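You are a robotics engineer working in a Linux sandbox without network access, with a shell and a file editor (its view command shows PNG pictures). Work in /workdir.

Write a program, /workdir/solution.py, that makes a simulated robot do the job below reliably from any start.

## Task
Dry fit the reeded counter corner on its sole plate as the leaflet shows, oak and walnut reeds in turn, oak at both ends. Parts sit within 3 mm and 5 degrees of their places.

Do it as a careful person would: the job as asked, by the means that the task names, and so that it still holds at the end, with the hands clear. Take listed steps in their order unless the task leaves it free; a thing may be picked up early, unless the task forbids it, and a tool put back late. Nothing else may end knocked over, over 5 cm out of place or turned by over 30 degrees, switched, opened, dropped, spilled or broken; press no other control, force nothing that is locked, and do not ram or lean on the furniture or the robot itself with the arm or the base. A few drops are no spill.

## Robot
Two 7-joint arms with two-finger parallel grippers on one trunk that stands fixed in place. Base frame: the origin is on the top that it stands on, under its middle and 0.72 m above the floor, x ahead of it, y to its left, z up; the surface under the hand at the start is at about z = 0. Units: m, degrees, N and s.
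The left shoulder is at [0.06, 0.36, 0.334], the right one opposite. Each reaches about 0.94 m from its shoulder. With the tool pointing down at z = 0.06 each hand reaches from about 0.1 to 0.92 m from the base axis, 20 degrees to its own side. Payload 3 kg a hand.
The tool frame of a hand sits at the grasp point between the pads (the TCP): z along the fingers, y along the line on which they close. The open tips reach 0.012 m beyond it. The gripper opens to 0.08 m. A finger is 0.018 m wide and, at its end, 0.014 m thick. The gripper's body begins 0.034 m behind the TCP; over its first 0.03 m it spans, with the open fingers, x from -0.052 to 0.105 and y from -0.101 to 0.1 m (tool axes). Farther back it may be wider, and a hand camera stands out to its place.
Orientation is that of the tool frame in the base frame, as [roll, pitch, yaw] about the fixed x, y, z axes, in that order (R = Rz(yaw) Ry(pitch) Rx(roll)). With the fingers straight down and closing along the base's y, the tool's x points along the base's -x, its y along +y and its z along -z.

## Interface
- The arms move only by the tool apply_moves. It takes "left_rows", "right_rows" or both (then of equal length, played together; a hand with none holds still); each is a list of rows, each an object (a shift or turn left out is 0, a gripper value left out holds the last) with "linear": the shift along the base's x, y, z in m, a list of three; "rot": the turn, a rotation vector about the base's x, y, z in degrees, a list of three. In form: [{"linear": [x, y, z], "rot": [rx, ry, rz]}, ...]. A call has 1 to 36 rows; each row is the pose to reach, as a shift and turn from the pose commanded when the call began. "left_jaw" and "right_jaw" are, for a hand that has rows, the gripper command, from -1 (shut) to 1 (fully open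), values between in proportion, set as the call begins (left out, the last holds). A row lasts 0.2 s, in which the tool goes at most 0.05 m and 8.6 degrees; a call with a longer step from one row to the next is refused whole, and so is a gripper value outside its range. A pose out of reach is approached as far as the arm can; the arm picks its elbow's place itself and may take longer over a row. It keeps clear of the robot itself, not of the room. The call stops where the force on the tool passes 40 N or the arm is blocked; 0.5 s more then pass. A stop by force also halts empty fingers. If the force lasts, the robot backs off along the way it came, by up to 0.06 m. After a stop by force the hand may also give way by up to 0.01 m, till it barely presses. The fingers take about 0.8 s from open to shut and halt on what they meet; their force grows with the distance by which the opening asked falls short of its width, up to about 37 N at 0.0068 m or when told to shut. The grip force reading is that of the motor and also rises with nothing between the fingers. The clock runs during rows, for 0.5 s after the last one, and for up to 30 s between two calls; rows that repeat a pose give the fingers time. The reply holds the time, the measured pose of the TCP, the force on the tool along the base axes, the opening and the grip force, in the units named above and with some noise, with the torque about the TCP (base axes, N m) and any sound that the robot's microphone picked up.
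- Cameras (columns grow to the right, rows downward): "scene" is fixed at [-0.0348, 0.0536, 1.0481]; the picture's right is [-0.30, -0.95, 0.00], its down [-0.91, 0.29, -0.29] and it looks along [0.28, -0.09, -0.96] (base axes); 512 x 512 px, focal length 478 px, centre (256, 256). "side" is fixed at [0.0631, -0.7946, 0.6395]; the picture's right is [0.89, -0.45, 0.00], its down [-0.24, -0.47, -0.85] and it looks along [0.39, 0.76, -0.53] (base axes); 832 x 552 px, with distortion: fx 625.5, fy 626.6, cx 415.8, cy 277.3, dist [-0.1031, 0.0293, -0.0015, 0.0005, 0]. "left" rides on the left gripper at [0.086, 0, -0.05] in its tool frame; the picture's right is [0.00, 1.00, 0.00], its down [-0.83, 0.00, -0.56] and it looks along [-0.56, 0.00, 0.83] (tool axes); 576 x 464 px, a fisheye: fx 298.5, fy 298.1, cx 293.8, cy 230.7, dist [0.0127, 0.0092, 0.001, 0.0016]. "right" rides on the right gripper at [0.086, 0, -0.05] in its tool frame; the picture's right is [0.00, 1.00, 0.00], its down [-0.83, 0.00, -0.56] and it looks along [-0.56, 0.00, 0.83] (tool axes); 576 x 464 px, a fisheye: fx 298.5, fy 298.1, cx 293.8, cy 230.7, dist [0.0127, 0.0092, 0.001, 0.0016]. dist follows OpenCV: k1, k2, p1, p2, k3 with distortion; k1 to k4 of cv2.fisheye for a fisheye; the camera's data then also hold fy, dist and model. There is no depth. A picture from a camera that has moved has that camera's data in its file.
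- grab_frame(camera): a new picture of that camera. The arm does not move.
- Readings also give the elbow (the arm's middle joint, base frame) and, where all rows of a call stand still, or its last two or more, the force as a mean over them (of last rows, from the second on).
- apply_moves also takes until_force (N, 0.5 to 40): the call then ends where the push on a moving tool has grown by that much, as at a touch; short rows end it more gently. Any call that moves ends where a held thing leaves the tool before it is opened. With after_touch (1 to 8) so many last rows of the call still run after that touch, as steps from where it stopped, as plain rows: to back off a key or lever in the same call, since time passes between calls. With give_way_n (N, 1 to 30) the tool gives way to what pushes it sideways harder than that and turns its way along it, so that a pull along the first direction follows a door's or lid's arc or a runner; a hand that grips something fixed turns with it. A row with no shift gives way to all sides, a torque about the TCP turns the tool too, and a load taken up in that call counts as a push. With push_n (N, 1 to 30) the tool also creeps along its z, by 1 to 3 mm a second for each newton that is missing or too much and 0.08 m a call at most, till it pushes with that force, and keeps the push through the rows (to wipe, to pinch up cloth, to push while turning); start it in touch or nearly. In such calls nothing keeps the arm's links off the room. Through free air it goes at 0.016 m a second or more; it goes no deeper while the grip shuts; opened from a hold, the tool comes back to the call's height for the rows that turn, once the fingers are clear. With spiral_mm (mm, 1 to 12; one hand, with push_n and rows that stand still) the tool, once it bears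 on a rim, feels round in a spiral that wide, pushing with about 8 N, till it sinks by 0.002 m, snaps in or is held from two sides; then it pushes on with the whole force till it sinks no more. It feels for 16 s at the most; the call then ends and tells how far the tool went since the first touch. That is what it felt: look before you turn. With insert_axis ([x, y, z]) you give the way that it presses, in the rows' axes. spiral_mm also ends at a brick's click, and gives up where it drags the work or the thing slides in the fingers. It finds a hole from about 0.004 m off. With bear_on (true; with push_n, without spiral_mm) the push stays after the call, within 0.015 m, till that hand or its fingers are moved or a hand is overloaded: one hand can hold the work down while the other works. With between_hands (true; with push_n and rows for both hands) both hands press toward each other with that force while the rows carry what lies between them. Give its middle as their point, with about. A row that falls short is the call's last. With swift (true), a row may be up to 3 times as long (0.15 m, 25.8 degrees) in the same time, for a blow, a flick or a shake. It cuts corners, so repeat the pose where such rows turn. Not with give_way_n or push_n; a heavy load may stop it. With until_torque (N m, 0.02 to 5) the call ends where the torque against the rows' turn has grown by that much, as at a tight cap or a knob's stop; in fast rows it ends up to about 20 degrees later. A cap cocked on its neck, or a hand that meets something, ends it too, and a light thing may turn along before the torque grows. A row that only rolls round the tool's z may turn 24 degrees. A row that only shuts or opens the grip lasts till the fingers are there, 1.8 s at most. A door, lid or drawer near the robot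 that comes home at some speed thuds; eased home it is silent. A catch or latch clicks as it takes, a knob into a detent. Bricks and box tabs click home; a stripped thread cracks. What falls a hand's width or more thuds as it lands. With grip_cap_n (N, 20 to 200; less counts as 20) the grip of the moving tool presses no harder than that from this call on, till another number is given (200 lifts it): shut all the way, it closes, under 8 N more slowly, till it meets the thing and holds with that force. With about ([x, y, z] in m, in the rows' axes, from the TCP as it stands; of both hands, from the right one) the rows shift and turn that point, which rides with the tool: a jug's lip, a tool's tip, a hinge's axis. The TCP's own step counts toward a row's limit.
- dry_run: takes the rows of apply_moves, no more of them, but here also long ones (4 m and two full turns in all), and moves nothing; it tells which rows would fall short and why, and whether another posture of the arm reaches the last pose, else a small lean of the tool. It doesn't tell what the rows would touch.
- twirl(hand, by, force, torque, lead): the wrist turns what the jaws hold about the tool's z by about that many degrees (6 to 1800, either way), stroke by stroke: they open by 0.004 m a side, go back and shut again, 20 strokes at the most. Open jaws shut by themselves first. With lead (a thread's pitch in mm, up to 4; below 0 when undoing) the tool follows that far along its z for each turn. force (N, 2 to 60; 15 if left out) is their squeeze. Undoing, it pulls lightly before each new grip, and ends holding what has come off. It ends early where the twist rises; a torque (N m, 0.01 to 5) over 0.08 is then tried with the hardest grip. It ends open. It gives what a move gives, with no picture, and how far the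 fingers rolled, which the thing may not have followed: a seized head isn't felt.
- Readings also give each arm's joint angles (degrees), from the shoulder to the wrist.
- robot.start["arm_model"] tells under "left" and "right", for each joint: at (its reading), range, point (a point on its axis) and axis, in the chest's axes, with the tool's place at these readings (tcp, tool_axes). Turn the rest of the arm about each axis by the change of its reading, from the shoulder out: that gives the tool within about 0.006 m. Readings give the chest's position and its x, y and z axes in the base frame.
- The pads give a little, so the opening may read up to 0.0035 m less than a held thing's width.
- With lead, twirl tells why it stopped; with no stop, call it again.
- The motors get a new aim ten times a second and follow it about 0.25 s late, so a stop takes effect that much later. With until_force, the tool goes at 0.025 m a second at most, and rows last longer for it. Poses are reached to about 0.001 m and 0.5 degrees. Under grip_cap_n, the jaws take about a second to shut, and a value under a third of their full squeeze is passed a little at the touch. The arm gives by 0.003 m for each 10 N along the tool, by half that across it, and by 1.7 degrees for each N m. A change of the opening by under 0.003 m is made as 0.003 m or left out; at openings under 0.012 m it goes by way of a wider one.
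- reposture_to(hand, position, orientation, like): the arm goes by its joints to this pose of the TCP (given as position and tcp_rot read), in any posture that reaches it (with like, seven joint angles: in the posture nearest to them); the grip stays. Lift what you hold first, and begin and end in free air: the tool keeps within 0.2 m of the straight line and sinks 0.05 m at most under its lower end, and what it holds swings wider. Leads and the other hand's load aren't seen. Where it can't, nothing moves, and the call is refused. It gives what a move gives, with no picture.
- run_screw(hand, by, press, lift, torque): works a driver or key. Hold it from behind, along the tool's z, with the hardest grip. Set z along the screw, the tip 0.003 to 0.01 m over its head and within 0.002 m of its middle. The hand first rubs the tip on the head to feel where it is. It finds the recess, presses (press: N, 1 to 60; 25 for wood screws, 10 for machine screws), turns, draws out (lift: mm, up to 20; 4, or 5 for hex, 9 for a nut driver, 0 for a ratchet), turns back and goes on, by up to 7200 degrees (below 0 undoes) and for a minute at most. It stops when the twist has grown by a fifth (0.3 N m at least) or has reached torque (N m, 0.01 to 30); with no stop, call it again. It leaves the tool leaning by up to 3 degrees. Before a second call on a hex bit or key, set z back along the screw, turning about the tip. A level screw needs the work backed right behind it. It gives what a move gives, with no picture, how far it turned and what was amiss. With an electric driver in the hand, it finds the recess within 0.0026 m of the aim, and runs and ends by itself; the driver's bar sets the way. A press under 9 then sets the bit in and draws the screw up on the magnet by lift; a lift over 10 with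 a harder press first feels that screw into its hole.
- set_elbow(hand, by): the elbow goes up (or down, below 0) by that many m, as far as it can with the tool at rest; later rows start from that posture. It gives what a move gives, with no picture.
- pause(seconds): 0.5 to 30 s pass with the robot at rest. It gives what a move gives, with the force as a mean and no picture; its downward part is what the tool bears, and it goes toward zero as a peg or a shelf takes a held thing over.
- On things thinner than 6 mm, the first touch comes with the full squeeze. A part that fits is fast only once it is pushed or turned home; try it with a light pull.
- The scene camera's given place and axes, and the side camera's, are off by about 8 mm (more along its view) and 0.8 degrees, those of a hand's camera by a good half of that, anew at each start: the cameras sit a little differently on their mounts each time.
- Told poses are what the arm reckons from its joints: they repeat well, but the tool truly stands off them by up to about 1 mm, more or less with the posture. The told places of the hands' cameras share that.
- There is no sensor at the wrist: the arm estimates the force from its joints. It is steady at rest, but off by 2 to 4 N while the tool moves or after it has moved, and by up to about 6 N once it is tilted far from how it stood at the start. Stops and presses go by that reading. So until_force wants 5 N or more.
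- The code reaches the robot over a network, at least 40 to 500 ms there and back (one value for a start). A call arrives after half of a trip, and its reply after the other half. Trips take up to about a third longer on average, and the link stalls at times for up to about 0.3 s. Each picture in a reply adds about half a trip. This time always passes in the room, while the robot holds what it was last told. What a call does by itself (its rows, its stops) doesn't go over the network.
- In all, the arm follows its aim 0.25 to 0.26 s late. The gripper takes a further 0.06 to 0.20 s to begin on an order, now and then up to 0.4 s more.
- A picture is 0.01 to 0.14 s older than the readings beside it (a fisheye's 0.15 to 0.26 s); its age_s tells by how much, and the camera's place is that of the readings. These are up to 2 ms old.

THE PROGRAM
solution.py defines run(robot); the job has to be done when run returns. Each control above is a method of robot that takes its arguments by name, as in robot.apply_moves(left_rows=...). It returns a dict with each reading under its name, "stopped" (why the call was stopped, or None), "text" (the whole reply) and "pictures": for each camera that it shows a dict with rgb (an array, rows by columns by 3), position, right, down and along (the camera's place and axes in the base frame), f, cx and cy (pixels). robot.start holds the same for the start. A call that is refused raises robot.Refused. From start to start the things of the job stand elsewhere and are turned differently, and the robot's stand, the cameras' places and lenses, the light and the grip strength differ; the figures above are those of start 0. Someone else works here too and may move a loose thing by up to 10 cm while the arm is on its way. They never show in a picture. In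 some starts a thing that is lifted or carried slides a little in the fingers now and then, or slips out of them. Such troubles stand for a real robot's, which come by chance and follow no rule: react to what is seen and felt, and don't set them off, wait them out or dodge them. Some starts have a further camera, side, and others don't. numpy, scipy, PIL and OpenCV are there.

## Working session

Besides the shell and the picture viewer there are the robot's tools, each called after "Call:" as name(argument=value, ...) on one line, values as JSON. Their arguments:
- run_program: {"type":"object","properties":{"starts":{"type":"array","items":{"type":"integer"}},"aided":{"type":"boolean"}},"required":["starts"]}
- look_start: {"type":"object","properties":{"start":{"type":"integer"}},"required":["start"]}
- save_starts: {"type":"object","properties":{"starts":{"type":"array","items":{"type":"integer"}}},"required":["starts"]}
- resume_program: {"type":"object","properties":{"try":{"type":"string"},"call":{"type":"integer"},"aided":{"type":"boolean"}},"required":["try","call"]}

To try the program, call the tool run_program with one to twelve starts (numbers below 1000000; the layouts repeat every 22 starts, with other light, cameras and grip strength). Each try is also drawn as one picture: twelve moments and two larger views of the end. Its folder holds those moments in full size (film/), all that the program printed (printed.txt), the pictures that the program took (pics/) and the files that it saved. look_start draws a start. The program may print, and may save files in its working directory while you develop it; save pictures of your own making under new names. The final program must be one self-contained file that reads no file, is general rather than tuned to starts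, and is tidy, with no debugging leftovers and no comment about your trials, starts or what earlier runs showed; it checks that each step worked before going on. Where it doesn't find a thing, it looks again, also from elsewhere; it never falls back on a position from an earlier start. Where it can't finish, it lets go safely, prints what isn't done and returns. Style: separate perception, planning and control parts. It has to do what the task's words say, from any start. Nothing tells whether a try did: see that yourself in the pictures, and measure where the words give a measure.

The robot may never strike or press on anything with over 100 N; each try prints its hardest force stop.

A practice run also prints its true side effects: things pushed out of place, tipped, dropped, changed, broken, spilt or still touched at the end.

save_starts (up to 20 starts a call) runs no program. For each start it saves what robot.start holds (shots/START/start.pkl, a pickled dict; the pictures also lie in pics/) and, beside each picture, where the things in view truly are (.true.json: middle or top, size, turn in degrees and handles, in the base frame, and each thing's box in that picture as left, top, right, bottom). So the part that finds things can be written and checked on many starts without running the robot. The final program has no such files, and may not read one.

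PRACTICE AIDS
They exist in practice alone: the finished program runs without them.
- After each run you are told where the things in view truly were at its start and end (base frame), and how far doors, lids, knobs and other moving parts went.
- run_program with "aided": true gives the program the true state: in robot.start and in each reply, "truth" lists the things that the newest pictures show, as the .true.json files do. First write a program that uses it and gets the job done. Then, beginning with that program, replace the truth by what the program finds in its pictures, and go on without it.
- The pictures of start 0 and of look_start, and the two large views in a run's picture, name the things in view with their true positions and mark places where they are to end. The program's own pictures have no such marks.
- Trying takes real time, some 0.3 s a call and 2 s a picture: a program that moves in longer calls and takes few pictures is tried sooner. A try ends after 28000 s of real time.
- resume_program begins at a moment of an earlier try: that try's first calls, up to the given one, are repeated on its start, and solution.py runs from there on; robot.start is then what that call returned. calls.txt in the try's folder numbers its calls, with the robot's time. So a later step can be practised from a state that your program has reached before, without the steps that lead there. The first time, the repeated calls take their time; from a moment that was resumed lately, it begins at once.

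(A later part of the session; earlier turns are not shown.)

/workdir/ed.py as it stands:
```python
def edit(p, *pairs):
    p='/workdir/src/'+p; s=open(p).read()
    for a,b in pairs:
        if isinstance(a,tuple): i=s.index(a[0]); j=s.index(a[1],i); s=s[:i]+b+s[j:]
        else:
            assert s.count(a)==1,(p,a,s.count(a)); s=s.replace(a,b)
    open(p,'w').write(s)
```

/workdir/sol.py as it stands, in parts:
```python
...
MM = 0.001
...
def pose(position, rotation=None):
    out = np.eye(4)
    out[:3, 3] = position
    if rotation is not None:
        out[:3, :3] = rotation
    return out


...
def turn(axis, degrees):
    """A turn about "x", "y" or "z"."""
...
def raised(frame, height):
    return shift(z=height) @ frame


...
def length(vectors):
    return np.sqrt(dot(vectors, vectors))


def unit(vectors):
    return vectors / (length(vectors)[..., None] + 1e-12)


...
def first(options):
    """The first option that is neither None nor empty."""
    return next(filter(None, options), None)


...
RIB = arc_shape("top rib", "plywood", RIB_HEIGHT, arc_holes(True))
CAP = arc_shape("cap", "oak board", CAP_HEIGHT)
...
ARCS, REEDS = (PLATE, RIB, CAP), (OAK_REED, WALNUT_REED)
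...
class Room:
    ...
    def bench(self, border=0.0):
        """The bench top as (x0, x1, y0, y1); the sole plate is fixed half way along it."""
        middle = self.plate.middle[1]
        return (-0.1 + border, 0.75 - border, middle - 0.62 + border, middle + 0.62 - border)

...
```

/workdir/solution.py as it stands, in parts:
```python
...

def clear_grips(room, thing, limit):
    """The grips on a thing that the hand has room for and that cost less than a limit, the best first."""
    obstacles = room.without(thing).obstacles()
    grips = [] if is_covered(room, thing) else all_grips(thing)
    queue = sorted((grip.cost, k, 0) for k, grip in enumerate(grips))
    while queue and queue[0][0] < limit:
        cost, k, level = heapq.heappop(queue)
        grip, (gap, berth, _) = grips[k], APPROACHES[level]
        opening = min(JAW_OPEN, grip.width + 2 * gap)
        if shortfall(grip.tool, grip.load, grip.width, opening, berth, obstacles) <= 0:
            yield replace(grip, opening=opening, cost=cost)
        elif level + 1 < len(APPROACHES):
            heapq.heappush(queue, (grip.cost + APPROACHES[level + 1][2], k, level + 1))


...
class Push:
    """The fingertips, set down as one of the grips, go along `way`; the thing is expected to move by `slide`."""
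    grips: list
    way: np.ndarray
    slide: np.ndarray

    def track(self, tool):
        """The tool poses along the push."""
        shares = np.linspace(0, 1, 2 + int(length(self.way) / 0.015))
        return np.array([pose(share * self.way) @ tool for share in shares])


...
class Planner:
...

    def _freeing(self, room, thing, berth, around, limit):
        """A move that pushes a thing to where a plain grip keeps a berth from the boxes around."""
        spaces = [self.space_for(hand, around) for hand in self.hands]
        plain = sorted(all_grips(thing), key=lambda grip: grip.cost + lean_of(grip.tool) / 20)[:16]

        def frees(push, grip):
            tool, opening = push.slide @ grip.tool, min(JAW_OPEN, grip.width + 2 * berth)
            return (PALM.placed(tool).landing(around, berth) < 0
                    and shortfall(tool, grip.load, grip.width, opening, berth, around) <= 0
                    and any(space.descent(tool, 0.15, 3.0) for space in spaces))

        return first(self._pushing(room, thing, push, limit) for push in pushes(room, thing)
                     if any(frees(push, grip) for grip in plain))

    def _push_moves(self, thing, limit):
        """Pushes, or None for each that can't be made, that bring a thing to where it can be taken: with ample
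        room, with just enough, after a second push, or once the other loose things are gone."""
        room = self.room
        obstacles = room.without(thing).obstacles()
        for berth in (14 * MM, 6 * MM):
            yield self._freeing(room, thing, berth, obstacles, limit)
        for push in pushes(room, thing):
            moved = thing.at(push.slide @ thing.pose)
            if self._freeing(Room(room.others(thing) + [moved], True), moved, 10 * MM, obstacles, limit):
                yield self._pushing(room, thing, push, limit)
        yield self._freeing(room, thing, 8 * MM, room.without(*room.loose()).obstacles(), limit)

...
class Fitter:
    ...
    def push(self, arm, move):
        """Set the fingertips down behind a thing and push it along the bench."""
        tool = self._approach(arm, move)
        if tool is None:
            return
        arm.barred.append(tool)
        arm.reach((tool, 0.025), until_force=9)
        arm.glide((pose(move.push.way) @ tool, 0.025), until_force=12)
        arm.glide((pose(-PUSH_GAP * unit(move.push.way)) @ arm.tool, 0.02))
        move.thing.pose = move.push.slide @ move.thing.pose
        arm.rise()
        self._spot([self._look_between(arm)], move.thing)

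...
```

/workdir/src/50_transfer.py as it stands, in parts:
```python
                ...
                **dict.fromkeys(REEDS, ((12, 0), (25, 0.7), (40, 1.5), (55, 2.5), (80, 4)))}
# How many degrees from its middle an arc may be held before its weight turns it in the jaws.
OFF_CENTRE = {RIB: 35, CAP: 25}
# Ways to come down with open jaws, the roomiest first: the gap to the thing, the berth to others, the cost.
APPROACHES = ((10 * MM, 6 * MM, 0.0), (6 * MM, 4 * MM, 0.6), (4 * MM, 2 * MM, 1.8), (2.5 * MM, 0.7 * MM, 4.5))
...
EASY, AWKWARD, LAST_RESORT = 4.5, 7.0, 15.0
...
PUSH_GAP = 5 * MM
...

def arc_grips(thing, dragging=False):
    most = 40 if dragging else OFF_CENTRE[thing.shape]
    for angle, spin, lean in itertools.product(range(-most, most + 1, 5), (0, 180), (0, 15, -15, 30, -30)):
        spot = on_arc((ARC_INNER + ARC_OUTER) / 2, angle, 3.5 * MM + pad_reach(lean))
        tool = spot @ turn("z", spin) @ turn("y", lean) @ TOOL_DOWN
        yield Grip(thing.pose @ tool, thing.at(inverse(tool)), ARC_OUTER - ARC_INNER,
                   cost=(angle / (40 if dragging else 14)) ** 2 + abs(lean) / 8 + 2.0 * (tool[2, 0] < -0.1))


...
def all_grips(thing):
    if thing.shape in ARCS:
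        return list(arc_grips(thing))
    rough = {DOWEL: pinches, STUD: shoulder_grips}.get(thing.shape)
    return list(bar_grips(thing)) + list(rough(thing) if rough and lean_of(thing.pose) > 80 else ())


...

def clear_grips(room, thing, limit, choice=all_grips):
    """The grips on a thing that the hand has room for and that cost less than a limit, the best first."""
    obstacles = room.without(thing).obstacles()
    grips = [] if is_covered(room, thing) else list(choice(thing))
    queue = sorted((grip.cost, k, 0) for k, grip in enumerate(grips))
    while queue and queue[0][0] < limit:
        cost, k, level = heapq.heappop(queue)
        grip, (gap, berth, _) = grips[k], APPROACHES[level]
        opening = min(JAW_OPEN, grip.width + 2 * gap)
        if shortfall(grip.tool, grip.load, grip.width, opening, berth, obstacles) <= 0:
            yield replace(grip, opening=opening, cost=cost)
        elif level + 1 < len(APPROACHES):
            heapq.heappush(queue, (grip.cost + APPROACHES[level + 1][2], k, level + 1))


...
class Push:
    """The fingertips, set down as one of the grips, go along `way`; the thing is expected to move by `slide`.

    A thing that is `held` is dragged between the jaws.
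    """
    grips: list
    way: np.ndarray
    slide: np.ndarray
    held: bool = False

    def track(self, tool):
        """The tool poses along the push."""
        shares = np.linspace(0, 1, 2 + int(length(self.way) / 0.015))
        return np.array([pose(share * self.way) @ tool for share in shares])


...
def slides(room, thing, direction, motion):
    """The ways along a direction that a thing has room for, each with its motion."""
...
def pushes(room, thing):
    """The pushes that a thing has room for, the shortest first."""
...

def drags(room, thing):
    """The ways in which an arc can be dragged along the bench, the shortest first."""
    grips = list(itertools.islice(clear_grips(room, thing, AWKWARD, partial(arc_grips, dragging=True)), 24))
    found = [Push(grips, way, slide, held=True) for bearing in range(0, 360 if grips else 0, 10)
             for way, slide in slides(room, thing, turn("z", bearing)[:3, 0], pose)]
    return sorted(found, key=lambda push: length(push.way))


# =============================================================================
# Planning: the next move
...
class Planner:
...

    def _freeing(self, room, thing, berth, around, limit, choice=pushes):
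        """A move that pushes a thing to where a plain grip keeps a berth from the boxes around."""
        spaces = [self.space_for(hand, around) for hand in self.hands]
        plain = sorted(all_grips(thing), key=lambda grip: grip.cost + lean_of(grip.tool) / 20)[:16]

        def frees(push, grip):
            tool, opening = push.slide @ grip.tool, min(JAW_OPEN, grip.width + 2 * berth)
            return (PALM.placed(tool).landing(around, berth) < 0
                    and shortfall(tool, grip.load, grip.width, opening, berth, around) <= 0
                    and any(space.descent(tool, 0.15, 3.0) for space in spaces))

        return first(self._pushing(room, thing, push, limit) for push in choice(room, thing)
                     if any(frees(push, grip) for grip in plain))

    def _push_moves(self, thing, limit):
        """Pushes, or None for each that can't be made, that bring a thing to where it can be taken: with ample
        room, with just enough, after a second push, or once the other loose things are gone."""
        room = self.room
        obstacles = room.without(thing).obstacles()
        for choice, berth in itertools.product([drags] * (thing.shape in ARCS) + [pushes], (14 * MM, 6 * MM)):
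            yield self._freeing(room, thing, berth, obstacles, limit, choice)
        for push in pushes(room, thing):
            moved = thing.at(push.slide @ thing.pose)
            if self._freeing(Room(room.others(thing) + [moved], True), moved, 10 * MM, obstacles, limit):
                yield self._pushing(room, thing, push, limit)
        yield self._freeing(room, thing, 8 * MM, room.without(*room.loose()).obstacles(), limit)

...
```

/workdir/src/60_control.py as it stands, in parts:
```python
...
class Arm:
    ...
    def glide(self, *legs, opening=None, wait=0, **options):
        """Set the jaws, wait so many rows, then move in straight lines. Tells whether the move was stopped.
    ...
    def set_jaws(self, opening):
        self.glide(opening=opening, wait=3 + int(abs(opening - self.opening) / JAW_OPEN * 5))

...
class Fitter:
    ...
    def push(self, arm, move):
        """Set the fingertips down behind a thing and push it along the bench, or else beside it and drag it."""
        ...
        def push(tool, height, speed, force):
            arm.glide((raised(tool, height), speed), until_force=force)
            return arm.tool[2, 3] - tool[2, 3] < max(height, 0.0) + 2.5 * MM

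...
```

```bash
cd /workdir; cat src/60_control.py
```

```text
# =============================================================================
# Control
# =============================================================================

class Mishap(Exception):
    """A step did not go as planned. `place` is where things may no longer be as they were."""

    def __init__(self, text, place=None):
        super().__init__(text)
        self.place = place


class Arm:
    """One arm with its gripper and camera. Tool poses are given in the frame that the camera's data use."""

    ROW_TIME, MOST_ROWS = 0.2, 36

    def __init__(self, robot, readings, hand):
        self.robot, self.readings, self.hand = robot, readings, hand
        self.model = ArmModel(robot.start, hand)
        self.lens = None
        self.bias = np.zeros(3)
        self.offset = EYE
        self.barred = []
        self.load = None
        self.sticky = False
        self.pressing = None

    def _call(self, control, **arguments):
        self.pressing = None
        self.readings.update(control(**arguments))
        if self.load and self.opening < 5 * MM:
            lost, self.load = self.load.at(self.tool @ self.load.pose), None
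            raise Mishap(f"the {lost.shape.name} slipped out of the {self.hand} hand", lost.middle)

    def _read(self, name):
        return np.array(self.readings[f"{self.hand}_{name}"])

    @property
    def joints(self):
        return np.radians(self._read("joint angles"))

    @property
    def tool(self):
        rotation = Rotation.from_euler("xyz", self._read("tcp_rot"), degrees=True).as_matrix()
        return pose(self._read("position") + self.bias, rotation)

    @property
    def opening(self):
        return float(self._read("grip_width"))

    @property
    def force(self):
        return self._read("ft_force")

    def links(self, farthest=7):
        """Cubes about the links, for masking them out of pictures."""
        keep = self.model.ball_links <= farthest
        return Boxes.around(self.model.balls(self.joints)[keep], 0.85 * self.model.ball_radii[keep])

    def failure(self, tool, text, place=None):
        """A mishap that also keeps the planner off the tool pose at which it happened."""
        self.barred.append(tool)
        return Mishap(text, place)

    def swing(self, joints):
        """Go to a posture by the joints. Tells whether the robot found a way to it."""
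        tool = self.model.forward(joints)
        angles = Rotation.from_matrix(tool[:3, :3]).as_euler("xyz", degrees=True)
        try:
            self._call(self.robot.reposture_to, hand=self.hand, position=(tool[:3, 3] - self.bias).tolist(),
                       orientation=angles.tolist(), like=np.degrees(joints).tolist())
        except self.robot.Refused:
            return False
        if self.readings["stopped"] or length(self.tool[:3, 3] - tool[:3, 3]) > 15 * MM:
            raise Mishap(f"the {self.hand} arm was held up on its way")
        return self.is_at(joints)

    def is_at(self, joints):
        miss = length((self.tool - self.model.forward(joints))[:3, 3])
        return np.abs(self.joints - joints).max() < 0.5 and miss < 20 * MM

    def _rows(self, start, legs):
        """Rows along straight legs, each given as its end pose and its speed."""
        here, rows = start, []
        for end, speed in legs:
            step = difference(here, end)
            count = max(1, int(np.ceil(max(length(step[:3]) / (speed * self.ROW_TIME), length(step[3:]) / 0.1))))
            rows += [difference(start, between(here, end, (k + 1) / count)) for k in range(count)]
            here = end
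        return rows

    def glide(self, *legs, opening=None, wait=0, **options):
        """Set the jaws, wait so many rows, then move in straight lines. Tells whether the move was stopped.

        Rows count from the pose last commanded, which lies beyond the tool while it is pressing on something.
        """
        start = self.tool if self.pressing is None else self.pressing
        rows = [np.zeros(6)] * wait + self._rows(start, legs)
        rows = [rows[k] for k in np.linspace(len(rows) - 1, 0, min(len(rows), self.MOST_ROWS - 1)).astype(int)[::-1]]
        options[f"{self.hand}_rows"] = [{"linear": row[:3].tolist(), "rot": np.degrees(row[3:]).tolist()}
                                        for row in rows + rows[-1:]]
        if opening is not None:
            options[f"{self.hand}_jaw"] = float(np.clip(2 * opening / JAW_OPEN - 1, -1, 1))
        self._call(self.robot.apply_moves, **options)
        stopped, end = bool(self.readings["stopped"]), legs[-1][0] if legs else start
        if not stopped and ("until_force" in options or not legs) and 2 * MM < self.tool[2, 3] - end[2, 3] < 12 * MM:
            self.pressing = end
        return stopped

    def reach(self, *legs, slack=3 * MM, **options):
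        """Glide, and insist on getting there."""
        stopped, end = self.glide(*legs, **options), legs[-1][0]
        miss = difference(self.tool, end)
        if length(miss[:3]) > slack or length(miss[3:]) > 10 * slack:
            raise self.failure(end, f"the {self.hand} hand fell short", self.tool[:3, 3] if stopped else None)

    def edge_to(self, joints):
        """Glide to the tool pose of a posture close by, unless the tool is about there."""
        tool = self.model.forward(joints)
        if length(difference(self.tool, tool)[:3]) > 15 * MM:
            self.glide((tool, 0.12))

    def set_jaws(self, opening):
        self.glide(opening=opening, wait=3 + int(abs(opening - self.opening) / JAW_OPEN * 5))

    def rise(self):
        """Go straight up till the hand and its load clear what stands on the bench."""
        carried = PALM + fingers(JAW_OPEN) + (self.load.boxes if self.load else Boxes())
        height = TRAVEL_HEIGHT - carried.placed(self.tool).lowest().min()
        if height > 8 * MM:
            self.reach((raised(self.tool, min(height, 24 * MM)), 0.06), (raised(self.tool, height), 0.15),
                       slack=10 * MM)

    def look(self, other):
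        """Let the arm come to rest and take a picture."""
        self._call(self.robot.pause, seconds=0.5)
        picture = self.robot.grab_frame(camera=self.hand)["pictures"][self.hand]
        self.lens = self.lens or Lens(picture)
        view = View(picture, self.lens, self.opening, self.links(5) + other.links() + CAMERA_POST)
        self.bias = view.tool[:3, 3] - self._read("position")
        return view


class Rig:
    """Both arms. One works at a time while the other rests, leaning back."""

    def __init__(self, robot, room):
        self.robot, self.room = robot, room
        readings = dict(robot.start)
        self.arms = {hand: Arm(robot, readings, hand) for hand in HANDS}
        self.rng = np.random.default_rng(0)

    def other(self, arm):
        return self.arms[HANDS[arm.hand == "left"]]

    def space(self, arm, obstacles, other_resting=True):
        other = self.other(arm)
        joints = REST if other_resting else other.joints
        return Space(arm.model, arm.joints, obstacles, other.model.balls(joints), other.model.ball_radii, arm.barred)

    def swing(self, arm, joints):
        """Take an arm to a posture; close to the other arm it goes in a straight line."""
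        for attempt in range(4):
            space = self.space(arm, self.room.obstacles(), other_resting=False)
            arm.edge_to(space.backed_off(arm.joints))
            route = space.route(arm.joints, space.backed_off(joints), arm.load, self.rng, direct=attempt != 1)
            if route and all(arm.swing(posture) for posture in route):
                arm.edge_to(joints)
                return
        raise arm.failure(arm.model.forward(joints), f"the {arm.hand} arm finds no way")

    def rest(self, arm):
        if not arm.is_at(REST):
            self.swing(arm, REST)

    def travel(self, arm, joints):
        self.rest(self.other(arm))
        self.swing(arm, joints)

    def look(self, arm):
        return arm.look(self.other(arm))


class Scout:
    """Takes the cameras round and keeps the model of the room up to date."""

    # For the left hand: the x and y to look at, the azimuth and the distance. The right hand mirrors it.
    TOUR = ((0.4, 0.51, -30, 0.55), (0.36, 0.47, -100, 0.45), (0.42, 0.47, 10, 0.45), (0.27, 0.47, 130, 0.45),
            (0.3, 0.15, -120, 0.45), (0.42, 0.15, -10, 0.45))
    # Changes of azimuth, distance and slope to fall back on where an arm can't take the view asked for.
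    VARIANTS = sorted(itertools.product((0, 15, -15, 30, -30), (0, 0.06, 0.12), (26, 8, 42)),
                      key=lambda variant: abs(variant[0]) / 20 + variant[1] / 0.05 + abs(variant[2] - 26) / 12)

    def __init__(self, rig, room):
        self.rig, self.room = rig, room
        self.tours = 0

    def _view(self, arm, target, azimuth, distance):
        """A list with a view of a spot on the bench; empty where the arm can't get one."""
        for swivel, farther, slope in self.VARIANTS:
            tool = viewpoint(np.r_[target[:2], 0.0], azimuth + swivel, distance + farther, slope)
            reach = self.rig.space(arm, self.room.obstacles()).stand(tool, arm.load)
            if reach:
                try:
                    self.rig.travel(arm, reach.joints)
                except Mishap:
                    continue
                return [self.rig.look(arm)]
        return []

    def _tour(self):
        """Views of the whole bench; each tour takes them from elsewhere than the one before."""
        views, swivel = [], (0, 45, -45)[self.tours % 3]
        self.tours += 1
        for arm, (x, y, azimuth, distance) in itertools.product(self.rig.arms.values(), self.TOUR):
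            views += self._view(arm, (x, arm.model.side * y), arm.model.side * azimuth + swivel, distance)
        return views

    def _calibrate(self, views):
        """Find the sole plate and, on it, how each camera sits. Returns the further views taken, or None."""
        plate = Search(views, []).rough_plate((0.05, 0.7, -0.6, 0.6))
        if plate is None:
            return None
        fits, more = {}, []
        for arm in reversed(self.rig.arms.values()):
            for azimuths in ((-90, -10, 70), (-130, -50, 30, 110)):
                for azimuth in azimuths:
                    more += self._view(arm, plate.middle, arm.model.side * azimuth, 0.29)
                fit = calibrate([view for view in views + more if view.lens is arm.lens], plate, Boxes())
                if fit.holds(0.8):
                    fits[arm] = fit.pose
                    break
            else:
                return None
        plate.pose = between(*fits.values(), 0.5)
        for arm, seen in fits.items():
            arm.offset = seen @ inverse(plate.pose)
        self.room.things.append(plate)
        return more

    def _recount(self, views, region):
        """Strike out the loose things that the views belie, then look for whatever is lacking."""
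        room = self.room
        for thing in room.loose():
            if is_gone(views, thing, room.others(thing)):
                room.things.remove(thing)
        for part in map(room.seated, room.next_slots()):
            if room.lacking(part.shape) and is_there(views, part, room.things):
                room.things.append(as_it_stands(views, part, room.things))
        search = Search(views, room.things)
        for awkward, shape in itertools.product((False, True), STOCK):
            if room.lacking(shape) and (shape in LOOSE or not awkward):
                for thing in search.find(shape, room.lacking(shape), region, awkward):
                    room.admit(thing)

    def survey(self):
        """Look over the whole bench."""
        views = self._tour()
        if not self.room.of(PLATE):
            more = self._calibrate(views)
            if more is None:
                return
            views += more
        self._recount(views, self.room.bench())
        self.room.surveyed = True

    def look_around(self, place):
        """Look over the part of the bench about a place."""
        arms = sorted(self.rig.arms.values(), key=lambda arm: abs(length(place[:2] - arm.model.shoulder[:2]) - 0.48))
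        views = []
        for arm, azimuth in itertools.product(arms, (-110, 0, 110, 180)):
            if len(views) < 4:
                views += self._view(arm, place, azimuth, 0.36)
        x0, x1, y0, y1 = self.room.bench()
        self._recount(views, (max(x0, place[0] - 0.25), min(x1, place[0] + 0.25),
                              max(y0, place[1] - 0.25), min(y1, place[1] + 0.25)))


class Fitter:
    """Carries out moves, and checks each stage by sight or by touch."""

    # Where to feel for a slot, in millimetres along the arc and out from it.
    NUDGES = sorted(itertools.product((0, 1.5, -1.5, 3, -3), (0, 1.5, -1.5)), key=lambda n: np.hypot(n[0], 1.4 * n[1]))

    def __init__(self, rig, room):
        self.rig, self.room = rig, room

    def _look_between(self, arm):
        """A view from high up, with the empty jaws open so that they hide little."""
        if arm.opening < 30 * MM:
            arm.set_jaws(50 * MM)
        return self.rig.look(arm)

    def _spot(self, views, thing):
        """Bring a thing's pose up to date from the view from above it and, later, the one from close by."""
        others = self.room.others(thing)
        fit = examine(views, thing, others, 6 * MM if len(views) == 1 else 3 * MM)
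        if not fit.holds(0.55) or belies(views[-1], thing.at(fit.pose), others):
            self.room.things.remove(thing)
            raise Mishap(f"the {thing.shape.name} is not where it was", thing.middle)
        ends_in_sight = len(views) == 1 or thing.shape is not CAP
        if ends_in_sight or mismatch(thing, thing.at(fit.pose)) > 3 * MM:
            thing.pose = fit.pose

    def _approach(self, arm, move):
        """Bring the jaws to just above a thing. Returns the grip's tool pose, or None if the plan no longer fits."""
        thing, grip, planned = move.thing, move.grip, move.thing.pose
        hand = (PALM + fingers(grip.opening)).placed(grip.tool)
        standoff = 12 * MM + max(fingers(0.0).placed(grip.tool).landing(thing.boxes, grip.opening / 2 + 2 * PUSH_GAP),
                                 hand.landing(self.room.without(thing).obstacles(), 6 * MM))
        self.rig.travel(arm, move.reach.joints)
        views = []
        for _ in range(2):
            views.append(self.rig.look(arm) if views else self._look_between(arm))
            self._spot(views, thing)
            tool = thing.pose @ inverse(planned) @ grip.tool
            change = difference(grip.tool, tool)
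            if length(change[:3]) > 5 * MM or length(change[3:]) > np.radians(5):
                return None
            arm.reach((raised(tool, standoff), 0.12), opening=grip.opening)
        return tool

    def fetch(self, arm, move):
        """Take a thing and lift it. Tells whether that was done; if not, the thing's pose has been corrected."""
        tool = self._approach(arm, move)
        if tool is None:
            return False
        arm.reach((tool, 0.025), until_force=9)
        arm.set_jaws(0.0)
        self.room.things.remove(move.thing)
        least = move.thing.shape.size[1] if move.grip.rough else move.grip.width
        if not least - 4.5 * MM < arm.opening < move.grip.width + 2.5 * MM:
            arm.set_jaws(move.grip.opening)
            raise arm.failure(tool, f"the jaws missed the {move.thing.shape.name}", move.thing.middle)
        arm.load = move.grip.load
        self._lift(arm)
        return True

    def _lift(self, arm):
        """Lift the load, a leaning bar at first along its length. An arc that tips in the jaws is laid down again."""
        start, load = arm.tool, arm.load
        clear, axis = sidestep(self.room, load, start, arm.opening), (start @ load.pose)[:3, 2]
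        if load.shape in BARS and 0.85 < axis[2] < 0.998:
            arm.glide((pose(15 * MM * axis) @ start, 0.025), until_force=15)
        elif not np.allclose(clear, start):
            arm.glide((raised(start, 3 * MM), 0.02), (raised(clear, 3 * MM), 0.025), until_force=12)
        arm.rise()
        if load.shape in ARCS and not fit_load(self.rig.look(arm), load).holds(0.55):
            raise arm.failure(start, f"the {load.shape.name} tipped in the hand", self.let_down(arm))

    def push(self, arm, move):
        """Set the fingertips down behind a thing and push it along the bench, or else beside it and drag it."""
        tool, push = self._approach(arm, move), move.push
        if tool is None:
            return
        arm.barred.append(tool)
        arm.reach((tool, 0.025), until_force=9)
        if push.held:
            arm.set_jaws(0.0)
            tool = raised(tool, 1.5 * MM)
            arm.glide((tool, 0.01))
        arm.glide((pose(push.way) @ tool, 0.025), until_force=12)
        if push.held:
            arm.set_jaws(move.grip.opening)
        else:
            arm.glide((pose(-PUSH_GAP * unit(push.way)) @ arm.tool, 0.02))
        move.thing.pose = push.slide @ move.thing.pose
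        arm.rise()
        self._spot([self._look_between(arm)], move.thing)

    def _sight_guide(self, arm, view, slot):
        """Note how far off this hand's camera shows the arc that guides a part to its slot, if it shows it."""
        guide = self.room.of(slot.guide)[0]
        sunk = [thing for thing in self.room.things
                if thing.slot and thing.shape in (STUD,) + REEDS and slot.guide is RIB]
        offset = guide_offset(view, guide, boxes_of(self.room.others(guide, *sunk)) + arm.load.boxes.placed(view.tool))
        if offset is not None:
            arm.offset = offset

    def _aim(self, arm, goal):
        """Look at the load and at its goal from close above. Returns the goal's pose as this camera sees it."""
        entry = goal.slot.entry if goal.slot else 20 * MM
        above = raised(goal.pose @ inverse(arm.load.pose), entry + 20 * MM)
        arm.reach((above, 0.12))
        if goal.slot and goal.shape in ARCS:
            arm.glide((pose(-0.12 * goal.pose[:3, 0]) @ above, 0.12))
        view = self.rig.look(arm)
        fit = fit_load(view, arm.load)
        if fit.holds(0.4 if goal.shape is DOWEL else 0.55):
            arm.load = arm.load.at(fit.pose)
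        elif goal.slot:
            raise Mishap(f"the {goal.shape.name} can't be made out in the hand")
        if not goal.slot:
            return goal.pose
        self._sight_guide(arm, view, goal.slot)
        return arm.offset @ goal.pose

    def _short(self, arm, placing, tool):
        """How far above a tool pose the hand has to stop."""
        return shortfall(tool, arm.load, arm.opening, placing.opening, 1 * MM, self.room.obstacles())

    def _insert(self, arm, placing, target):
        """Feel for the load's slot and push it in. Tells whether it went in as far as the hand can follow."""
        slot, hold = placing.goal.slot, inverse(arm.load.pose)
        short = self._short(arm, placing, placing.goal.pose @ hold)
        if short > slot.drop + 2 * MM:
            raise Mishap(f"the {slot.shape.name} sits badly in the hand")
        end = max(short, -1.5 * MM)
        begun = max(end, slot.entry - 7 * MM)

        def push(tool, height, speed, force):
            arm.glide((raised(tool, height), speed), until_force=force)
            return arm.tool[2, 3] - tool[2, 3] < max(height, 0.0) + 2.5 * MM

        arm.reach((raised(target @ hold, slot.entry + 14 * MM), 0.08))
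        for along, out in self.NUDGES:
            tool = nudged(self.room, placing.goal.at(target), along * MM, out * MM) @ hold
            arm.glide((raised(arm.tool, max(0.0, tool[2, 3] + slot.entry + 4 * MM - arm.tool[2, 3])), 0.03),
                      (raised(tool, slot.entry + 4 * MM), 0.025))
            if push(tool, begun, 0.01, 8 if slot.shape in ARCS else 13):
                if push(tool, end, 0.025, 14):
                    return True
                break
        arm.glide((raised(tool, slot.entry + 20 * MM), 0.04))
        return False

    def _set_down(self, arm, placing, target):
        """Lower the load till it stands on the bench, or the hand can go no deeper."""
        tool = target @ inverse(arm.load.pose)
        end = max(self._short(arm, placing, tool), -3 * MM)
        touched = arm.glide((raised(tool, 4 * MM), 0.025), (raised(tool, end), 0.008), until_force=7)
        if not touched and arm.tool[2, 3] > tool[2, 3] + end + 4 * MM:
            raise arm.failure(tool, f"the {arm.hand} hand fell short")
        return True

    def _sink(self, arm, opening):
        """Feel whether a reed that was let go has sunk home; if not, take its tip and feel for the hole below."""
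        low = arm.tool
        for nudge in (0, 2, -2, 3.5, -3.5, 0):
            arm.glide((raised(low, 6 * MM), 0.03))
            arm.set_jaws(0.0)
            if arm.opening < 5 * MM:
                return True
            aside = pose(nudge * MM * cross(low[:3, 1], UP)) @ low
            arm.glide((raised(aside, 7 * MM), 0.02), (aside, 0.01), until_force=12)
            arm.set_jaws(opening)
        return False

    def deliver(self, arm, placing):
        """Bring the load to its goal and let go. Tells whether that was done; if not, the load has shifted."""
        goal, planned = placing.goal, arm.load.pose
        self.rig.travel(arm, placing.reach.joints)
        for _ in range(3):
            target = self._aim(arm, goal)
            if length(difference(planned, arm.load.pose)[3:]) > np.radians(7):
                return False
            if (self._insert if goal.slot else self._set_down)(arm, placing, target):
                break
        else:
            raise Mishap(f"the {goal.shape.name} does not go in", goal.middle)
        load, opening = arm.load, self._let_go(arm, placing.opening)
        felt = goal.slot and goal.shape in REEDS
        if felt and not self._sink(arm, opening):
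            raise Mishap(f"the {goal.shape.name} does not sink home", goal.middle)
        self.room.things.append(goal)
        arm.rise()
        if not felt:
            self._check(arm, goal, load)
        return True

    def _let_go(self, arm, least):
        """Open the jaws as wide as there is room for, so that nothing clings to a pad. Returns the opening."""
        def squeeze(opening):
            return fingers(opening).placed(arm.tool).landing(self.room.obstacles(), 4 * MM)

        wider = (min(JAW_OPEN, arm.opening + gap * MM) for gap in (40, 30, 20))
        opening = first(opening for opening in wider if squeeze(opening) <= max(0.0, squeeze(least))) or least
        arm.load = None
        arm.set_jaws(opening)
        if arm.sticky:
            self._peel(arm)
        return opening

    def _peel(self, arm):
        """Press a part that clings to a pad against what it stands on, and work the pad to and fro."""
        start, arm.sticky = arm.tool, False
        low = raised(start, -5 * MM)
        arm.glide(*[(low @ shift(0, aside * MM), 0.015) for aside in (0, 6, -6, 0)], (start, 0.025))

    def _feel_for_cling(self, arm, load):
        """Shut the raised jaws; a load that has come up between them is held again."""
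        arm.set_jaws(0.0)
        if arm.opening > 5 * MM:
            arm.load, arm.sticky = load, True
            raise Mishap(f"the {load.shape.name} clung to the {arm.hand} hand")

    def _check(self, arm, part, load):
        """See that a part is where it was put."""
        view, others = self.rig.look(arm), self.room.others(part)
        if part.slot:
            done = is_seated(view, replace(part, pose=arm.offset @ part.pose), boxes_of(others))
        else:
            fit = examine([view], part, others, 6 * MM)
            part.pose, done = fit.pose, fit.holds(0.55)
        if not done:
            self.room.things.remove(part)
            self._feel_for_cling(arm, load)
            raise Mishap(f"the {part.shape.name} does not seem to sit right", part.middle)

    def let_down(self, arm):
        """For want of a plan, lower the load where it is till it touches, and let go. Returns the place."""
        load = arm.load
        low = raised(arm.tool, -hand_with(load).placed(arm.tool).lowest().min())
        for force in (7, 12, 12) if load.shape in ARCS else (7,):
            arm.glide((low, 0.025), until_force=force)
        self._let_go(arm, min(JAW_OPEN, arm.opening + 12 * MM))
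        arm.rise()
        self._feel_for_cling(arm, load)
        return arm.tool[:3, 3]
```

```bash
cd /workdir; cat src/70_job.py; cat t47.py t48.py par.sh; cat build.sh dev.sh; grep -n "def arc_grips" -A8 solution_v1.py; grep -n "def pushes" -A22 solution_v1.py
```

```text
# =============================================================================
# The job
# =============================================================================

class Job:
    """Works through the leaflet's steps and picks up again after mishaps."""

    # The effort, in steps, that may be spent on one part, and what a survey counts for.
    PATIENCE, SURVEY_EFFORT = 40, 6

    def __init__(self, robot):
        self.robot, self.room = robot, Room()
        self.rig = Rig(robot, self.room)
        self.scout, self.fitter = Scout(self.rig, self.room), Fitter(self.rig, self.room)
        self.planner = Planner(self.room, lambda hand, obstacles: self.rig.space(self.rig.arms[hand], obstacles))
        self.arm = self.rig.arms["left"]
        self.effort = self.detours = self.setbacks = self.written_off = 0
        self.doubt = None

    def _forgive(self):
        """Let the hands try again where they have failed."""
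        for arm in self.rig.arms.values():
            arm.barred.clear()

    def _survey(self):
        """Look over the bench; parts that this brings no trace of are not sought again before they are due."""
        missing = self.room.missing()
        self.effort += self.SURVEY_EFFORT
        self._forgive()
        self.scout.survey()
        if self.room.surveyed and self.room.missing() >= missing:
            self.written_off = self.room.missing()

    def _deliver(self, placing):
        if self.fitter.deliver(self.arm, placing):
            self.detours, self.setbacks = self.detours + 1, 0

    def _unload(self, to_slot):
        """Find a place for a load whose plan has failed."""
        arm = self.arm
        placing = self.setbacks < 6 and self.planner.placing(arm.hand, arm.load, arm.opening, to_slot)
        if placing:
            self._deliver(placing)
        else:
            self.doubt, self.setbacks = self.fitter.let_down(arm), 0

    def _carry_out(self, move):
        self.arm = self.rig.arms[move.hand]
        if move.placing is None:
            self.detours += 1
            self.fitter.push(self.arm, move)
        elif self.fitter.fetch(self.arm, move):
            self.setbacks = 0
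            self._deliver(move.placing)

    def _step(self):
        """Do what is most pressing."""
        self.arm.rise()
        if self.arm.load:
            self._unload(to_slot=self.setbacks < 2)
        elif self.doubt is not None:
            place, self.doubt = self.doubt, None
            self.scout.look_around(place)
        else:
            move = self.room.missing() <= self.written_off and self.planner.next_move(self.arm.hand, self.detours)
            if move:
                self._carry_out(move)
            else:
                self._survey()

    def _attempt(self, action, *arguments):
        """Do something; after a mishap, note where to look again."""
        try:
            action(*arguments)
        except (Mishap, self.robot.Refused) as mishap:
            print(f"Setback: {mishap}.")
            self.setbacks += 1
            if getattr(mishap, "place", None) is not None:
                self.doubt = mishap.place

    def work(self):
        for arm in self.rig.arms.values():
            self._attempt(arm.glide, (raised(arm.tool, max(0.0, 0.38 - arm.tool[2, 3])), 0.2))
        fewest = len(SLOTS)
        while self.room.open_slots() and self.effort < self.PATIENCE:
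            self.effort += 1
            self._attempt(self._step)
            if len(self.room.open_slots()) < fewest:
                fewest, self.effort, self.detours = len(self.room.open_slots()), 0, 0
                self.written_off = min(self.written_off, self.room.missing())
                self._forgive()

    def withdraw(self):
        """Set down what is still held and take the hands clear."""
        for _ in range(8):
            self._attempt(self.arm.rise)
            if self.arm.load:
                self._attempt(self._unload, False)
        for arm in self.rig.arms.values():
            self._attempt(self.rig.rest, arm)

    def report(self):
        undone = [slot.shape.name for slot in self.room.open_slots()]
        print("Not fitted: " + ", ".join(undone) + "." if undone else "The corner is dry fitted.")


def run(robot):
    job = Job(robot)
    try:
        job.work()
    finally:
        job.withdraw()
        job.report()
from plan import *
job=near_state(sys.argv[1]); room=job.room; P=job.planner; cap=room.of(CAP if len(sys.argv)<3 else RIB)[0]
for g in clear_grips(room,cap,15):
    p=inverse(g.load.pose)[:3,3]
    for h in HANDS:
        sp=P.space_for(h,room.without(cap).obstacles())
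        r=sp.descent(g.tool,rise_for(g.tool,g.load),15)
        if r: print(h,'angle',round(np.degrees(np.arctan2(p[1],p[0]))),'lean',round(lean_of(g.tool)),'cost %.1f reach %.1f'%(g.cost,r.cost))
# planner simulation from the first surveyed state of dev runs
from plan import *
from t13 import simulate
for run in sys.argv[1:]:
    for c in sorted(int(f.split('state')[-1][:-4]) for f in glob.glob(f'runs/{run}/state*.pkl')):
        job=near_state(f'{run}:{c}')
        if job.room.surveyed and not job.room.missing(): break
    simulate(job.room,job.planner,'%s(%d)'%(run[4:],stno(run)%22))
#!/bin/bash
# par.sh script args... : split the args over two processes
export OMP_NUM_THREADS=1 OPENBLAS_NUM_THREADS=1; s=$1; shift; a=("$@"); n=$(( (${#a[@]}+1)/2 ))
timeout ${T:-550} python3 $s "${a[@]:0:n}" > o1.txt 2>&1 & timeout ${T:-550} python3 $s "${a[@]:n}" > o2.txt 2>&1; wait; cat o1.txt o2.txt
#!/bin/sh
cd /workdir; cat src/*.py > sol.py
if [ "$1" = final ]; then cp sol.py solution.py; elif [ -n "$1" ]; then cat sol.py "$1" > solution.py; fi
#!/bin/sh
# dev.sh 'python config line' : build solution.py with the development hook
cd /workdir; ./build.sh; python3 - "$1" <<'PY'
import sys
open('solution.py','w').write(open('sol.py').read()+open('hook_dev.py').read().replace('#CONFIG',sys.argv[1]))
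PY
python3 -c "import ast;ast.parse(open('/workdir/solution.py').read())"
1528:def arc_grips(thing):
1529-    for angle, spin, lean in itertools.product(range(-35, 36, 5), (0, 180), (0, 15, -15, 30, -30)):
1530-        spot = on_arc((ARC_INNER + ARC_OUTER) / 2, angle, 3.5 * MM + pad_reach(lean))
1531-        tool = spot @ turn("z", spin) @ turn("y", lean) @ TOOL_DOWN
1532-        yield Grip(thing.pose @ tool, thing.at(inverse(tool)), ARC_OUTER - ARC_INNER,
1533-                   cost=(angle / 14) ** 2 + abs(lean) / 8 + 2.0 * (tool[2, 0] < -0.1))
1534-
1535-
1536-def bar_holds(thing, breadth):
1756:def pushes(room, thing):
1757-    """The pushes that a thing has room for, the shortest first."""
1758-    obstacles, (near, far, right, left) = room.without(thing).obstacles(), room.bench(0.1)
1759-    found = []
1760-    for face, spread, strays in push_faces(thing):
1761-        grips = list(pushers(thing, face, spread, obstacles))
1762-        for stray in strays if grips else ():
1763-            for distance in np.arange(0.02, 0.3, 0.015):
1764-                way = distance * (face @ turn("z", stray))[:3, 0]
1765-                slide = pose(way) if thing.shape.round and not stray else trailed(thing, face[:3, 3], way)
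1766-                if abs(heading(slide)) > 28 or thing.boxes.grown(-3 * MM).placed(slide).gap(obstacles) < 0:
1767-                    break
1768-                x, y, _ = carry(slide, thing.middle)
1769-                if near < x < far and right < y < left:
1770-                    found.append(Push(grips, way + PUSH_GAP * unit(way), slide))
1771-    return sorted(found, key=lambda push: length(push.way))
1772-
1773-
1774-# =============================================================================
1775-# Planning: the next move
1776-# =============================================================================
1777-
1778-# Limits to the cost of a move.
```

```bash
cd /workdir; cp -r src src_bak9; python3 - <<'E'
from ed import edit
edit('50_transfer.py',
('''# How many degrees from its middle an arc may be held before its weight turns it in the jaws.
OFF_CENTRE = {RIB: 35, CAP: 25}
''','''# How many degrees from its middle an arc may be held before its weight turns it in the jaws.
OFF_CENTRE = {RIB: 35, CAP: 25}
'''),
('''def arc_grips(thing, dragging=False):
    most = 40 if dragging else OFF_CENTRE[thing.shape]
    for angle, spin, lean in itertools.product(range(-most, most + 1, 5), (0, 180), (0, 15, -15, 30, -30)):
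''','''def arc_grips(thing):
    for angle, spin, lean in itertools.product(range(-35, 36, 5), (0, 180), (0, 15, -15, 30, -30)):
'''),
('''cost=(angle / (40 if dragging else 14)) ** 2''','''cost=(angle / 14) ** 2'''),
('def clear_grips(room, thing, limit, choice=all_grips):','def clear_grips(room, thing, limit):'),
('else list(choice(thing))','else all_grips(thing)'),
('''    """The fingertips, set down as one of the grips, go along `way`; the thing is expected to move by `slide`.

    A thing that is `held` is dragged between the jaws.
    """
    grips: list
    way: np.ndarray
    slide: np.ndarray
    held: bool = False
''','''    """The fingertips, set down as one of the grips, go along `way`; the thing is expected to move by `slide`."""
    grips: list
    way: np.ndarray
    slide: np.ndarray
'''),
('''def drags(room, thing):
    """The ways in which an arc can be dragged along the bench, the shortest first."""
    grips = list(itertools.islice(clear_grips(room, thing, AWKWARD, partial(arc_grips, dragging=True)), 24))
    found = [Push(grips, way, slide, held=True) for bearing in range(0, 360 if grips else 0, 10)
             for way, slide in slides(room, thing, turn("z", bearing)[:3, 0], pose)]
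    return sorted(found, key=lambda push: length(push.way))


''',''),
('def _freeing(self, room, thing, berth, around, limit, choice=pushes):','def _freeing(self, room, thing, berth, around, limit):'),
('for push in choice(room, thing)','for push in pushes(room, thing)'),
('''        for choice, berth in itertools.product([drags] * (thing.shape in ARCS) + [pushes], (14 * MM, 6 * MM)):
            yield self._freeing(room, thing, berth, obstacles, limit, choice)
''','''        for berth in (14 * MM, 6 * MM):
            yield self._freeing(room, thing, berth, obstacles, limit)
'''))
edit('60_control.py',
('''push it along the bench, or else beside it and drag it."""''','''push it along the bench."""'''),
('''        if push.held:
            arm.set_jaws(0.0)
            tool = raised(tool, 1.5 * MM)
            arm.glide((tool, 0.01))
        arm.glide((pose(push.way) @ tool, 0.025), until_force=12)
        if push.held:
            arm.set_jaws(move.grip.opening)
        else:
            arm.glide((pose(-PUSH_GAP * unit(push.way)) @ arm.tool, 0.02))
''','''        arm.glide((pose(push.way) @ tool, 0.025), until_force=12)
        arm.glide((pose(-PUSH_GAP * unit(push.way)) @ arm.tool, 0.02))
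'''))
E
./build.sh; cat src/40_motion.py; cat plan.py t13.py | head -120
```

```text
# =============================================================================
# Planning: motions of an arm
# =============================================================================

TRAVEL_HEIGHT = 0.15
EASY_POSTURE = 0.7
# The room to keep between the arms: the robot asks for more in a swing than in a straight move.
ARM_BERTH, SWING_BERTH = 22 * MM, 44 * MM
# How far back the upper arm may lean in a swing.
BACKMOST = np.radians(-48)


def posture_cost(model, postures):
    """Low for postures that are far from the joints' ends and little twisted."""
    cramp = (np.clip(25 - model.margins(postures), 0, None) ** 2).sum(-1) / 250
    return cramp + 0.5 * (postures[..., [2, 4]] ** 2).sum(-1)


def easy_postures(model, tool, limit):
    """The postures for a tool pose that cost less than a limit, the easiest first."""
    postures = model.postures(tool)
    costs = posture_cost(model, postures)
    order = np.argsort(costs)
    postures = postures[order[costs[order] < limit + EASY_POSTURE]]
    postures = postures[model.margins(postures).min(1) > 3]
    return postures[model.own_gap(postures) > 0]


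@lru_cache(maxsize=20000)
def rising_tracks(model, tool, rise, limit):
    """A few unlike ways for an arm to take its tool straight up from a pose (given as a flat tuple)."""
    tool, tried, tracks = np.reshape(tool, (4, 4)), [], []
    for joints in easy_postures(model, tool, limit):
        if len(tried) < 5 and all(np.abs(joints - other).max() > 0.3 for other in tried):
            tried.append(joints)
            track = model.follow(joints, [raised(tool, h) for h in np.linspace(0, rise, 3)])
            if track is not None and model.margins(track).min() > 3 and model.own_gap(track).min() > 0:
                tracks.append(track)
    return tracks


@dataclass
class Reach:
    """A posture to swing to, and how awkward it is."""
    joints: np.ndarray
    cost: float


class Space:
    """The room that one arm has to move in, given the obstacles and where the other arm is."""

    def __init__(self, model, present, obstacles, other_centres, other_radii, barred=()):
        self.model, self.present, self.obstacles, self.barred = model, present, obstacles, barred
        self.other_centres, self.other_radii = other_centres, other_radii

    def _ball_gaps(self, centres, radii):
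        """The gaps of balls from the room and from the other arm."""
        points = centres.reshape(-1, 3)
        close = self.obstacles[self.obstacles.distances(points[::3]).min(0) < 0.2]
        room = np.minimum(close.distances(points).min(1, initial=1.0), points[:, 2])
        arm = (length(points[:, None] - self.other_centres) - self.other_radii).min(1)
        return room.reshape(centres.shape[:-1]) - radii, arm.reshape(centres.shape[:-1]) - radii

    def _is_clear(self, track):
        """Whether the links are safely clear along a rising track; the hand is only checked against the robot."""
        links = self.model.ball_links
        room, arm = self._ball_gaps(self.model.balls(track)[:, links > 1], self.model.ball_radii[links > 1])
        return room[:, links[links > 1] < 7].min() > 10 * MM and arm.min() > ARM_BERTH and track[-1, 1] > BACKMOST

    def _is_barred(self, tool):
        """Whether the hand has already failed at about this place and turn."""
        steps = [difference(barred, tool) for barred in self.barred]
        return any(length(step[:2]) < 8 * MM and length(step[3:]) < 0.4 for step in steps)

    def travel_gap(self, joints, load):
        """Above zero where the arm, the hand and its load (a thing in the tool's frame) may swing freely."""
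        links, tools = self.model.ball_links, self.model.forward(joints)
        centres, radii = self.model.balls(joints)[:, links > 1], self.model.ball_radii[links > 1]
        carried = PALM + fingers(JAW_OPEN)
        if load:
            core = carry(load.pose, load.shape.skin)
            centres = np.concatenate([centres, times(tools[:, None, :3, :3], core) + tools[:, None, :3, 3]], 1)
            radii = np.r_[radii, np.full(len(core), load.shape.size[0] / 2)]
            carried = carried + load.boxes
        room, arm = self._ball_gaps(centres, radii)
        column = length(centres[:, np.sum(links > 1):, :2] - self.model.shoulder[:2]) - radii[np.sum(links > 1):]
        height = carried.placed(tools).lowest().reshape(len(joints), -1).min(1)
        return np.min([room.min(1) - 15 * MM, arm.min(1) - SWING_BERTH, self.model.own_gap(joints),
                       column.min(1, initial=1.0) - 85 * MM, height - TRAVEL_HEIGHT + 20 * MM,
                       0.3 * (joints[:, 1] - BACKMOST)], 0)

    def _reach(self, track):
        """The reach for the last posture of a track."""
        cost = posture_cost(self.model, track).max() + 0.03 * dot(track[-1] - self.present, track[-1] - self.present)
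        return Reach(track[-1], max(0.0, cost - EASY_POSTURE))

    def stand(self, tool, load=None):
        """The best posture for a tool pose in free air, or None."""
        postures = [] if self._is_barred(tool) else easy_postures(self.model, tool, 2.5)[::2]
        clear = postures[self.travel_gap(postures, load) > 0] if len(postures) else []
        return first(self._reach(joints[None]) for joints in clear)

    def descent(self, tool, rise, limit):
        """The best posture from which the tool can come straight down by `rise` to a pose, or None."""
        if self._is_barred(tool):
            return None
        tracks = rising_tracks(self.model, tuple(tool.round(5).flat), round(rise, 3), 2.5 if limit < 7 else 7.0)
        return first(self._reach(track) for track in tracks if self._is_clear(track))

    def backed_off(self, joints):
        """A posture with the tool drawn level away from the other arm till a swing may begin or end there."""
        for _ in range(4):
            apart = self.model.balls(joints)[:, None] - self.other_centres
            gaps = length(apart) - self.model.ball_radii[:, None] - self.other_radii
            away = unit(apart.reshape(-1, 3)[gaps.argmin()] * (1, 1, 0))
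            track = self.model.follow(joints, [pose(20 * MM * away) @ self.model.forward(joints)])
            if gaps.min() > SWING_BERTH or track is None or self.model.margins(track).min() < 3:
                break
            joints = track[-1]
        return joints

    def route(self, start, goal, load, rng, direct=True):
        """Postures through which the arm can swing to the goal in straight lines of its joints, or None."""
        least = min(0.0, self.travel_gap(np.array([start, goal]), load).min() - 4 * MM)

        def free(a, b):
            return self.travel_gap(np.linspace(a, b, 3 + int(np.abs(b - a).max() / 0.07)), load).min() >= least

        def span(*postures):
            return length(np.diff(postures, axis=0)).sum()

        if direct and free(start, goal):
            return self._split(start, goal)
        outward, inward = [], []
        for spread in (0.15, 0.3, 0.5, 0.8, 1.2):
            vias = start + rng.uniform(-0.1, 1.1, (150, 1)) * (goal - start) + rng.normal(0, spread, (150, 7))
            vias = vias[self.model.margins(vias).min(1) > 8]
            vias = vias[self.travel_gap(vias, load) > 10 * MM] if len(vias) else vias
            for via in sorted(vias, key=lambda v: span(start, v, goal))[:25]:
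                there, onward = free(start, via), free(via, goal)
                if there and onward:
                    return self._split(start, via) + self._split(via, goal)
                outward += [via] * int(there)
                inward += [via] * int(onward)
            for a, b in sorted(itertools.product(outward, inward), key=lambda ab: span(start, *ab, goal))[:40]:
                if free(a, b):
                    return self._split(start, a) + self._split(a, b) + self._split(b, goal)
        return None

    def _split(self, start, end):
        """Cut a swing into pieces in which the tool neither bows out nor sags more than the robot allows."""
        places = self.model.forward(np.linspace(start, end, 13))[:, :3, 3]
        bow = length(places - np.linspace(places[0], places[-1], 13)).max()
        if bow < 0.16 and places[:, 2].min() > places[[0, -1], 2].min() - 0.035:
            return [end]
        return self._split(start, (start + end) / 2) + self._split((start + end) / 2, end)


def viewpoint(target, azimuth, distance, slope=26.0):
    """The tool pose at which the camera, facing along an azimuth, sees a target `slope` degrees off the vertical."""
    tool = turn("z", azimuth) @ turn("y", 26.0 - slope) @ TOOL_DOWN
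    ray = carry(turn("z", azimuth) @ turn("y", -slope), -UP)
    return pose(target - distance * ray - carry(tool, CAMERA_MOUNT[:3, 3])) @ tool


from st import *
def plot(room,extra=(),centre=None,half=0.25,px=620):
    x0,y0=(0.33,room.plate.middle[1]) if centre is None else centre[:2]
    k=px/2/half; im=np.full((px,px,3),255,np.uint8)
    f=lambda p:np.stack([px/2-(p[...,1]-y0)*k,px/2-(p[...,0]-x0)*k],-1)
    def boxes(b,col,fill):
        for c in sorted(b.corners(),key=lambda c:c[:,2].max()):
            if c[:,2].min()>0.5: continue
            h=cv2.convexHull((f(c)*8).astype(np.int32))
            if fill: cv2.fillPoly(im,[h],col,cv2.LINE_AA,3)
            else: cv2.polylines(im,[h],True,col,1,cv2.LINE_AA,3)
    boxes(TRUNK+CAMERA_POST,(210,210,210),True); boxes(BRACKETS.placed(room.plate.pose),(90,90,90),True)
    C={'stud':(0,170,0),'dowel':(255,0,255),'oak reed':(220,170,0),'walnut reed':(120,40,0),'top rib':(230,220,150),'cap':(200,130,60)}
    for t in sorted(room.things,key=lambda t:t.middle[2]): boxes(t.boxes,C.get(t.shape.name,(170,190,220)),True)
    for b,col in extra: boxes(b,col,False)
    cv2.rectangle(im,(0,0),(px-1,px-1),(0,0,0))
    return im
if __name__=='__main__':
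    ims=[]
    for run,call,c in (('024_start40',84,(.25,-.28)),('024_start41',232,(.52,-.5)),('024_start43',68,(.33,.08)),('024_start36',68,(.45,-.25))):
        import os
        calls=sorted(int(f.split('state')[-1][:-4]) for f in glob.glob(f'runs/{run}/state*.pkl')); call=min(calls,key=lambda n:abs(n-call))
        ims.append(plot(state(run,call).room,centre=c,half=.22,px=520))
    sheet(ims,2,'a.png')
from data import *
def setup(run,T=None):
    d=pickle.load(open(f'runs/{run}/views.pkl','rb')); room=Room(T or things(run),True)
    class R: start=d['start']
    rig=Rig(R,room)
    for h,a in rig.arms.items(): a.readings[f'{h}_joint angles']=np.degrees(REST)
    return room,rig,Planner(room,lambda h,o:rig.space(rig.arms[h],o))
def simulate(room,P,name,skip=REEDS):
    busy='left'; print(name,end=': '); T0=time.time(); det=0
    for n in range(34):
        if not room.open_slots(): break
        t0=time.time(); m=P.next_move(busy,det)
        if not m or det>7: print('STUCK '+room.next_slots()[0].shape.name,end=''); break
        room.things.remove(m.thing); busy=m.hand
        goal=m.placing.goal if m.placing else m.thing.at(m.push.slide@m.thing.pose); room.things.append(goal); det=0 if goal.slot else det+1
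        tot=m.grip.cost+m.reach.cost+(m.placing.cost if m.placing else 0); dt=time.time()-t0
        if tot>1.2 or dt>4 or not goal.slot:
            print('%s%s:%s %.1f/%.1f/%.1f%s%s%s | '%('' if goal.slot else 'PARK ' if m.placing else 'DRAG ' if m.push.held else 'PUSH ',m.thing.shape.name[:4],busy[0],m.grip.cost,m.reach.cost,m.placing.cost if m.placing else 0,' lean%d'%lean_of(m.grip.tool) if lean_of(m.grip.tool)>3 else '',' %.0fs'%dt if dt>4 else '','' if goal.slot else goal.middle.round(2)),end='',flush=True)
    print('%.0fs'%(time.time()-T0),flush=True)
if __name__=='__main__':
  for run in sys.argv[1:] or RUNS:
    room,rig,P=setup(run); simulate(room,P,run)
```

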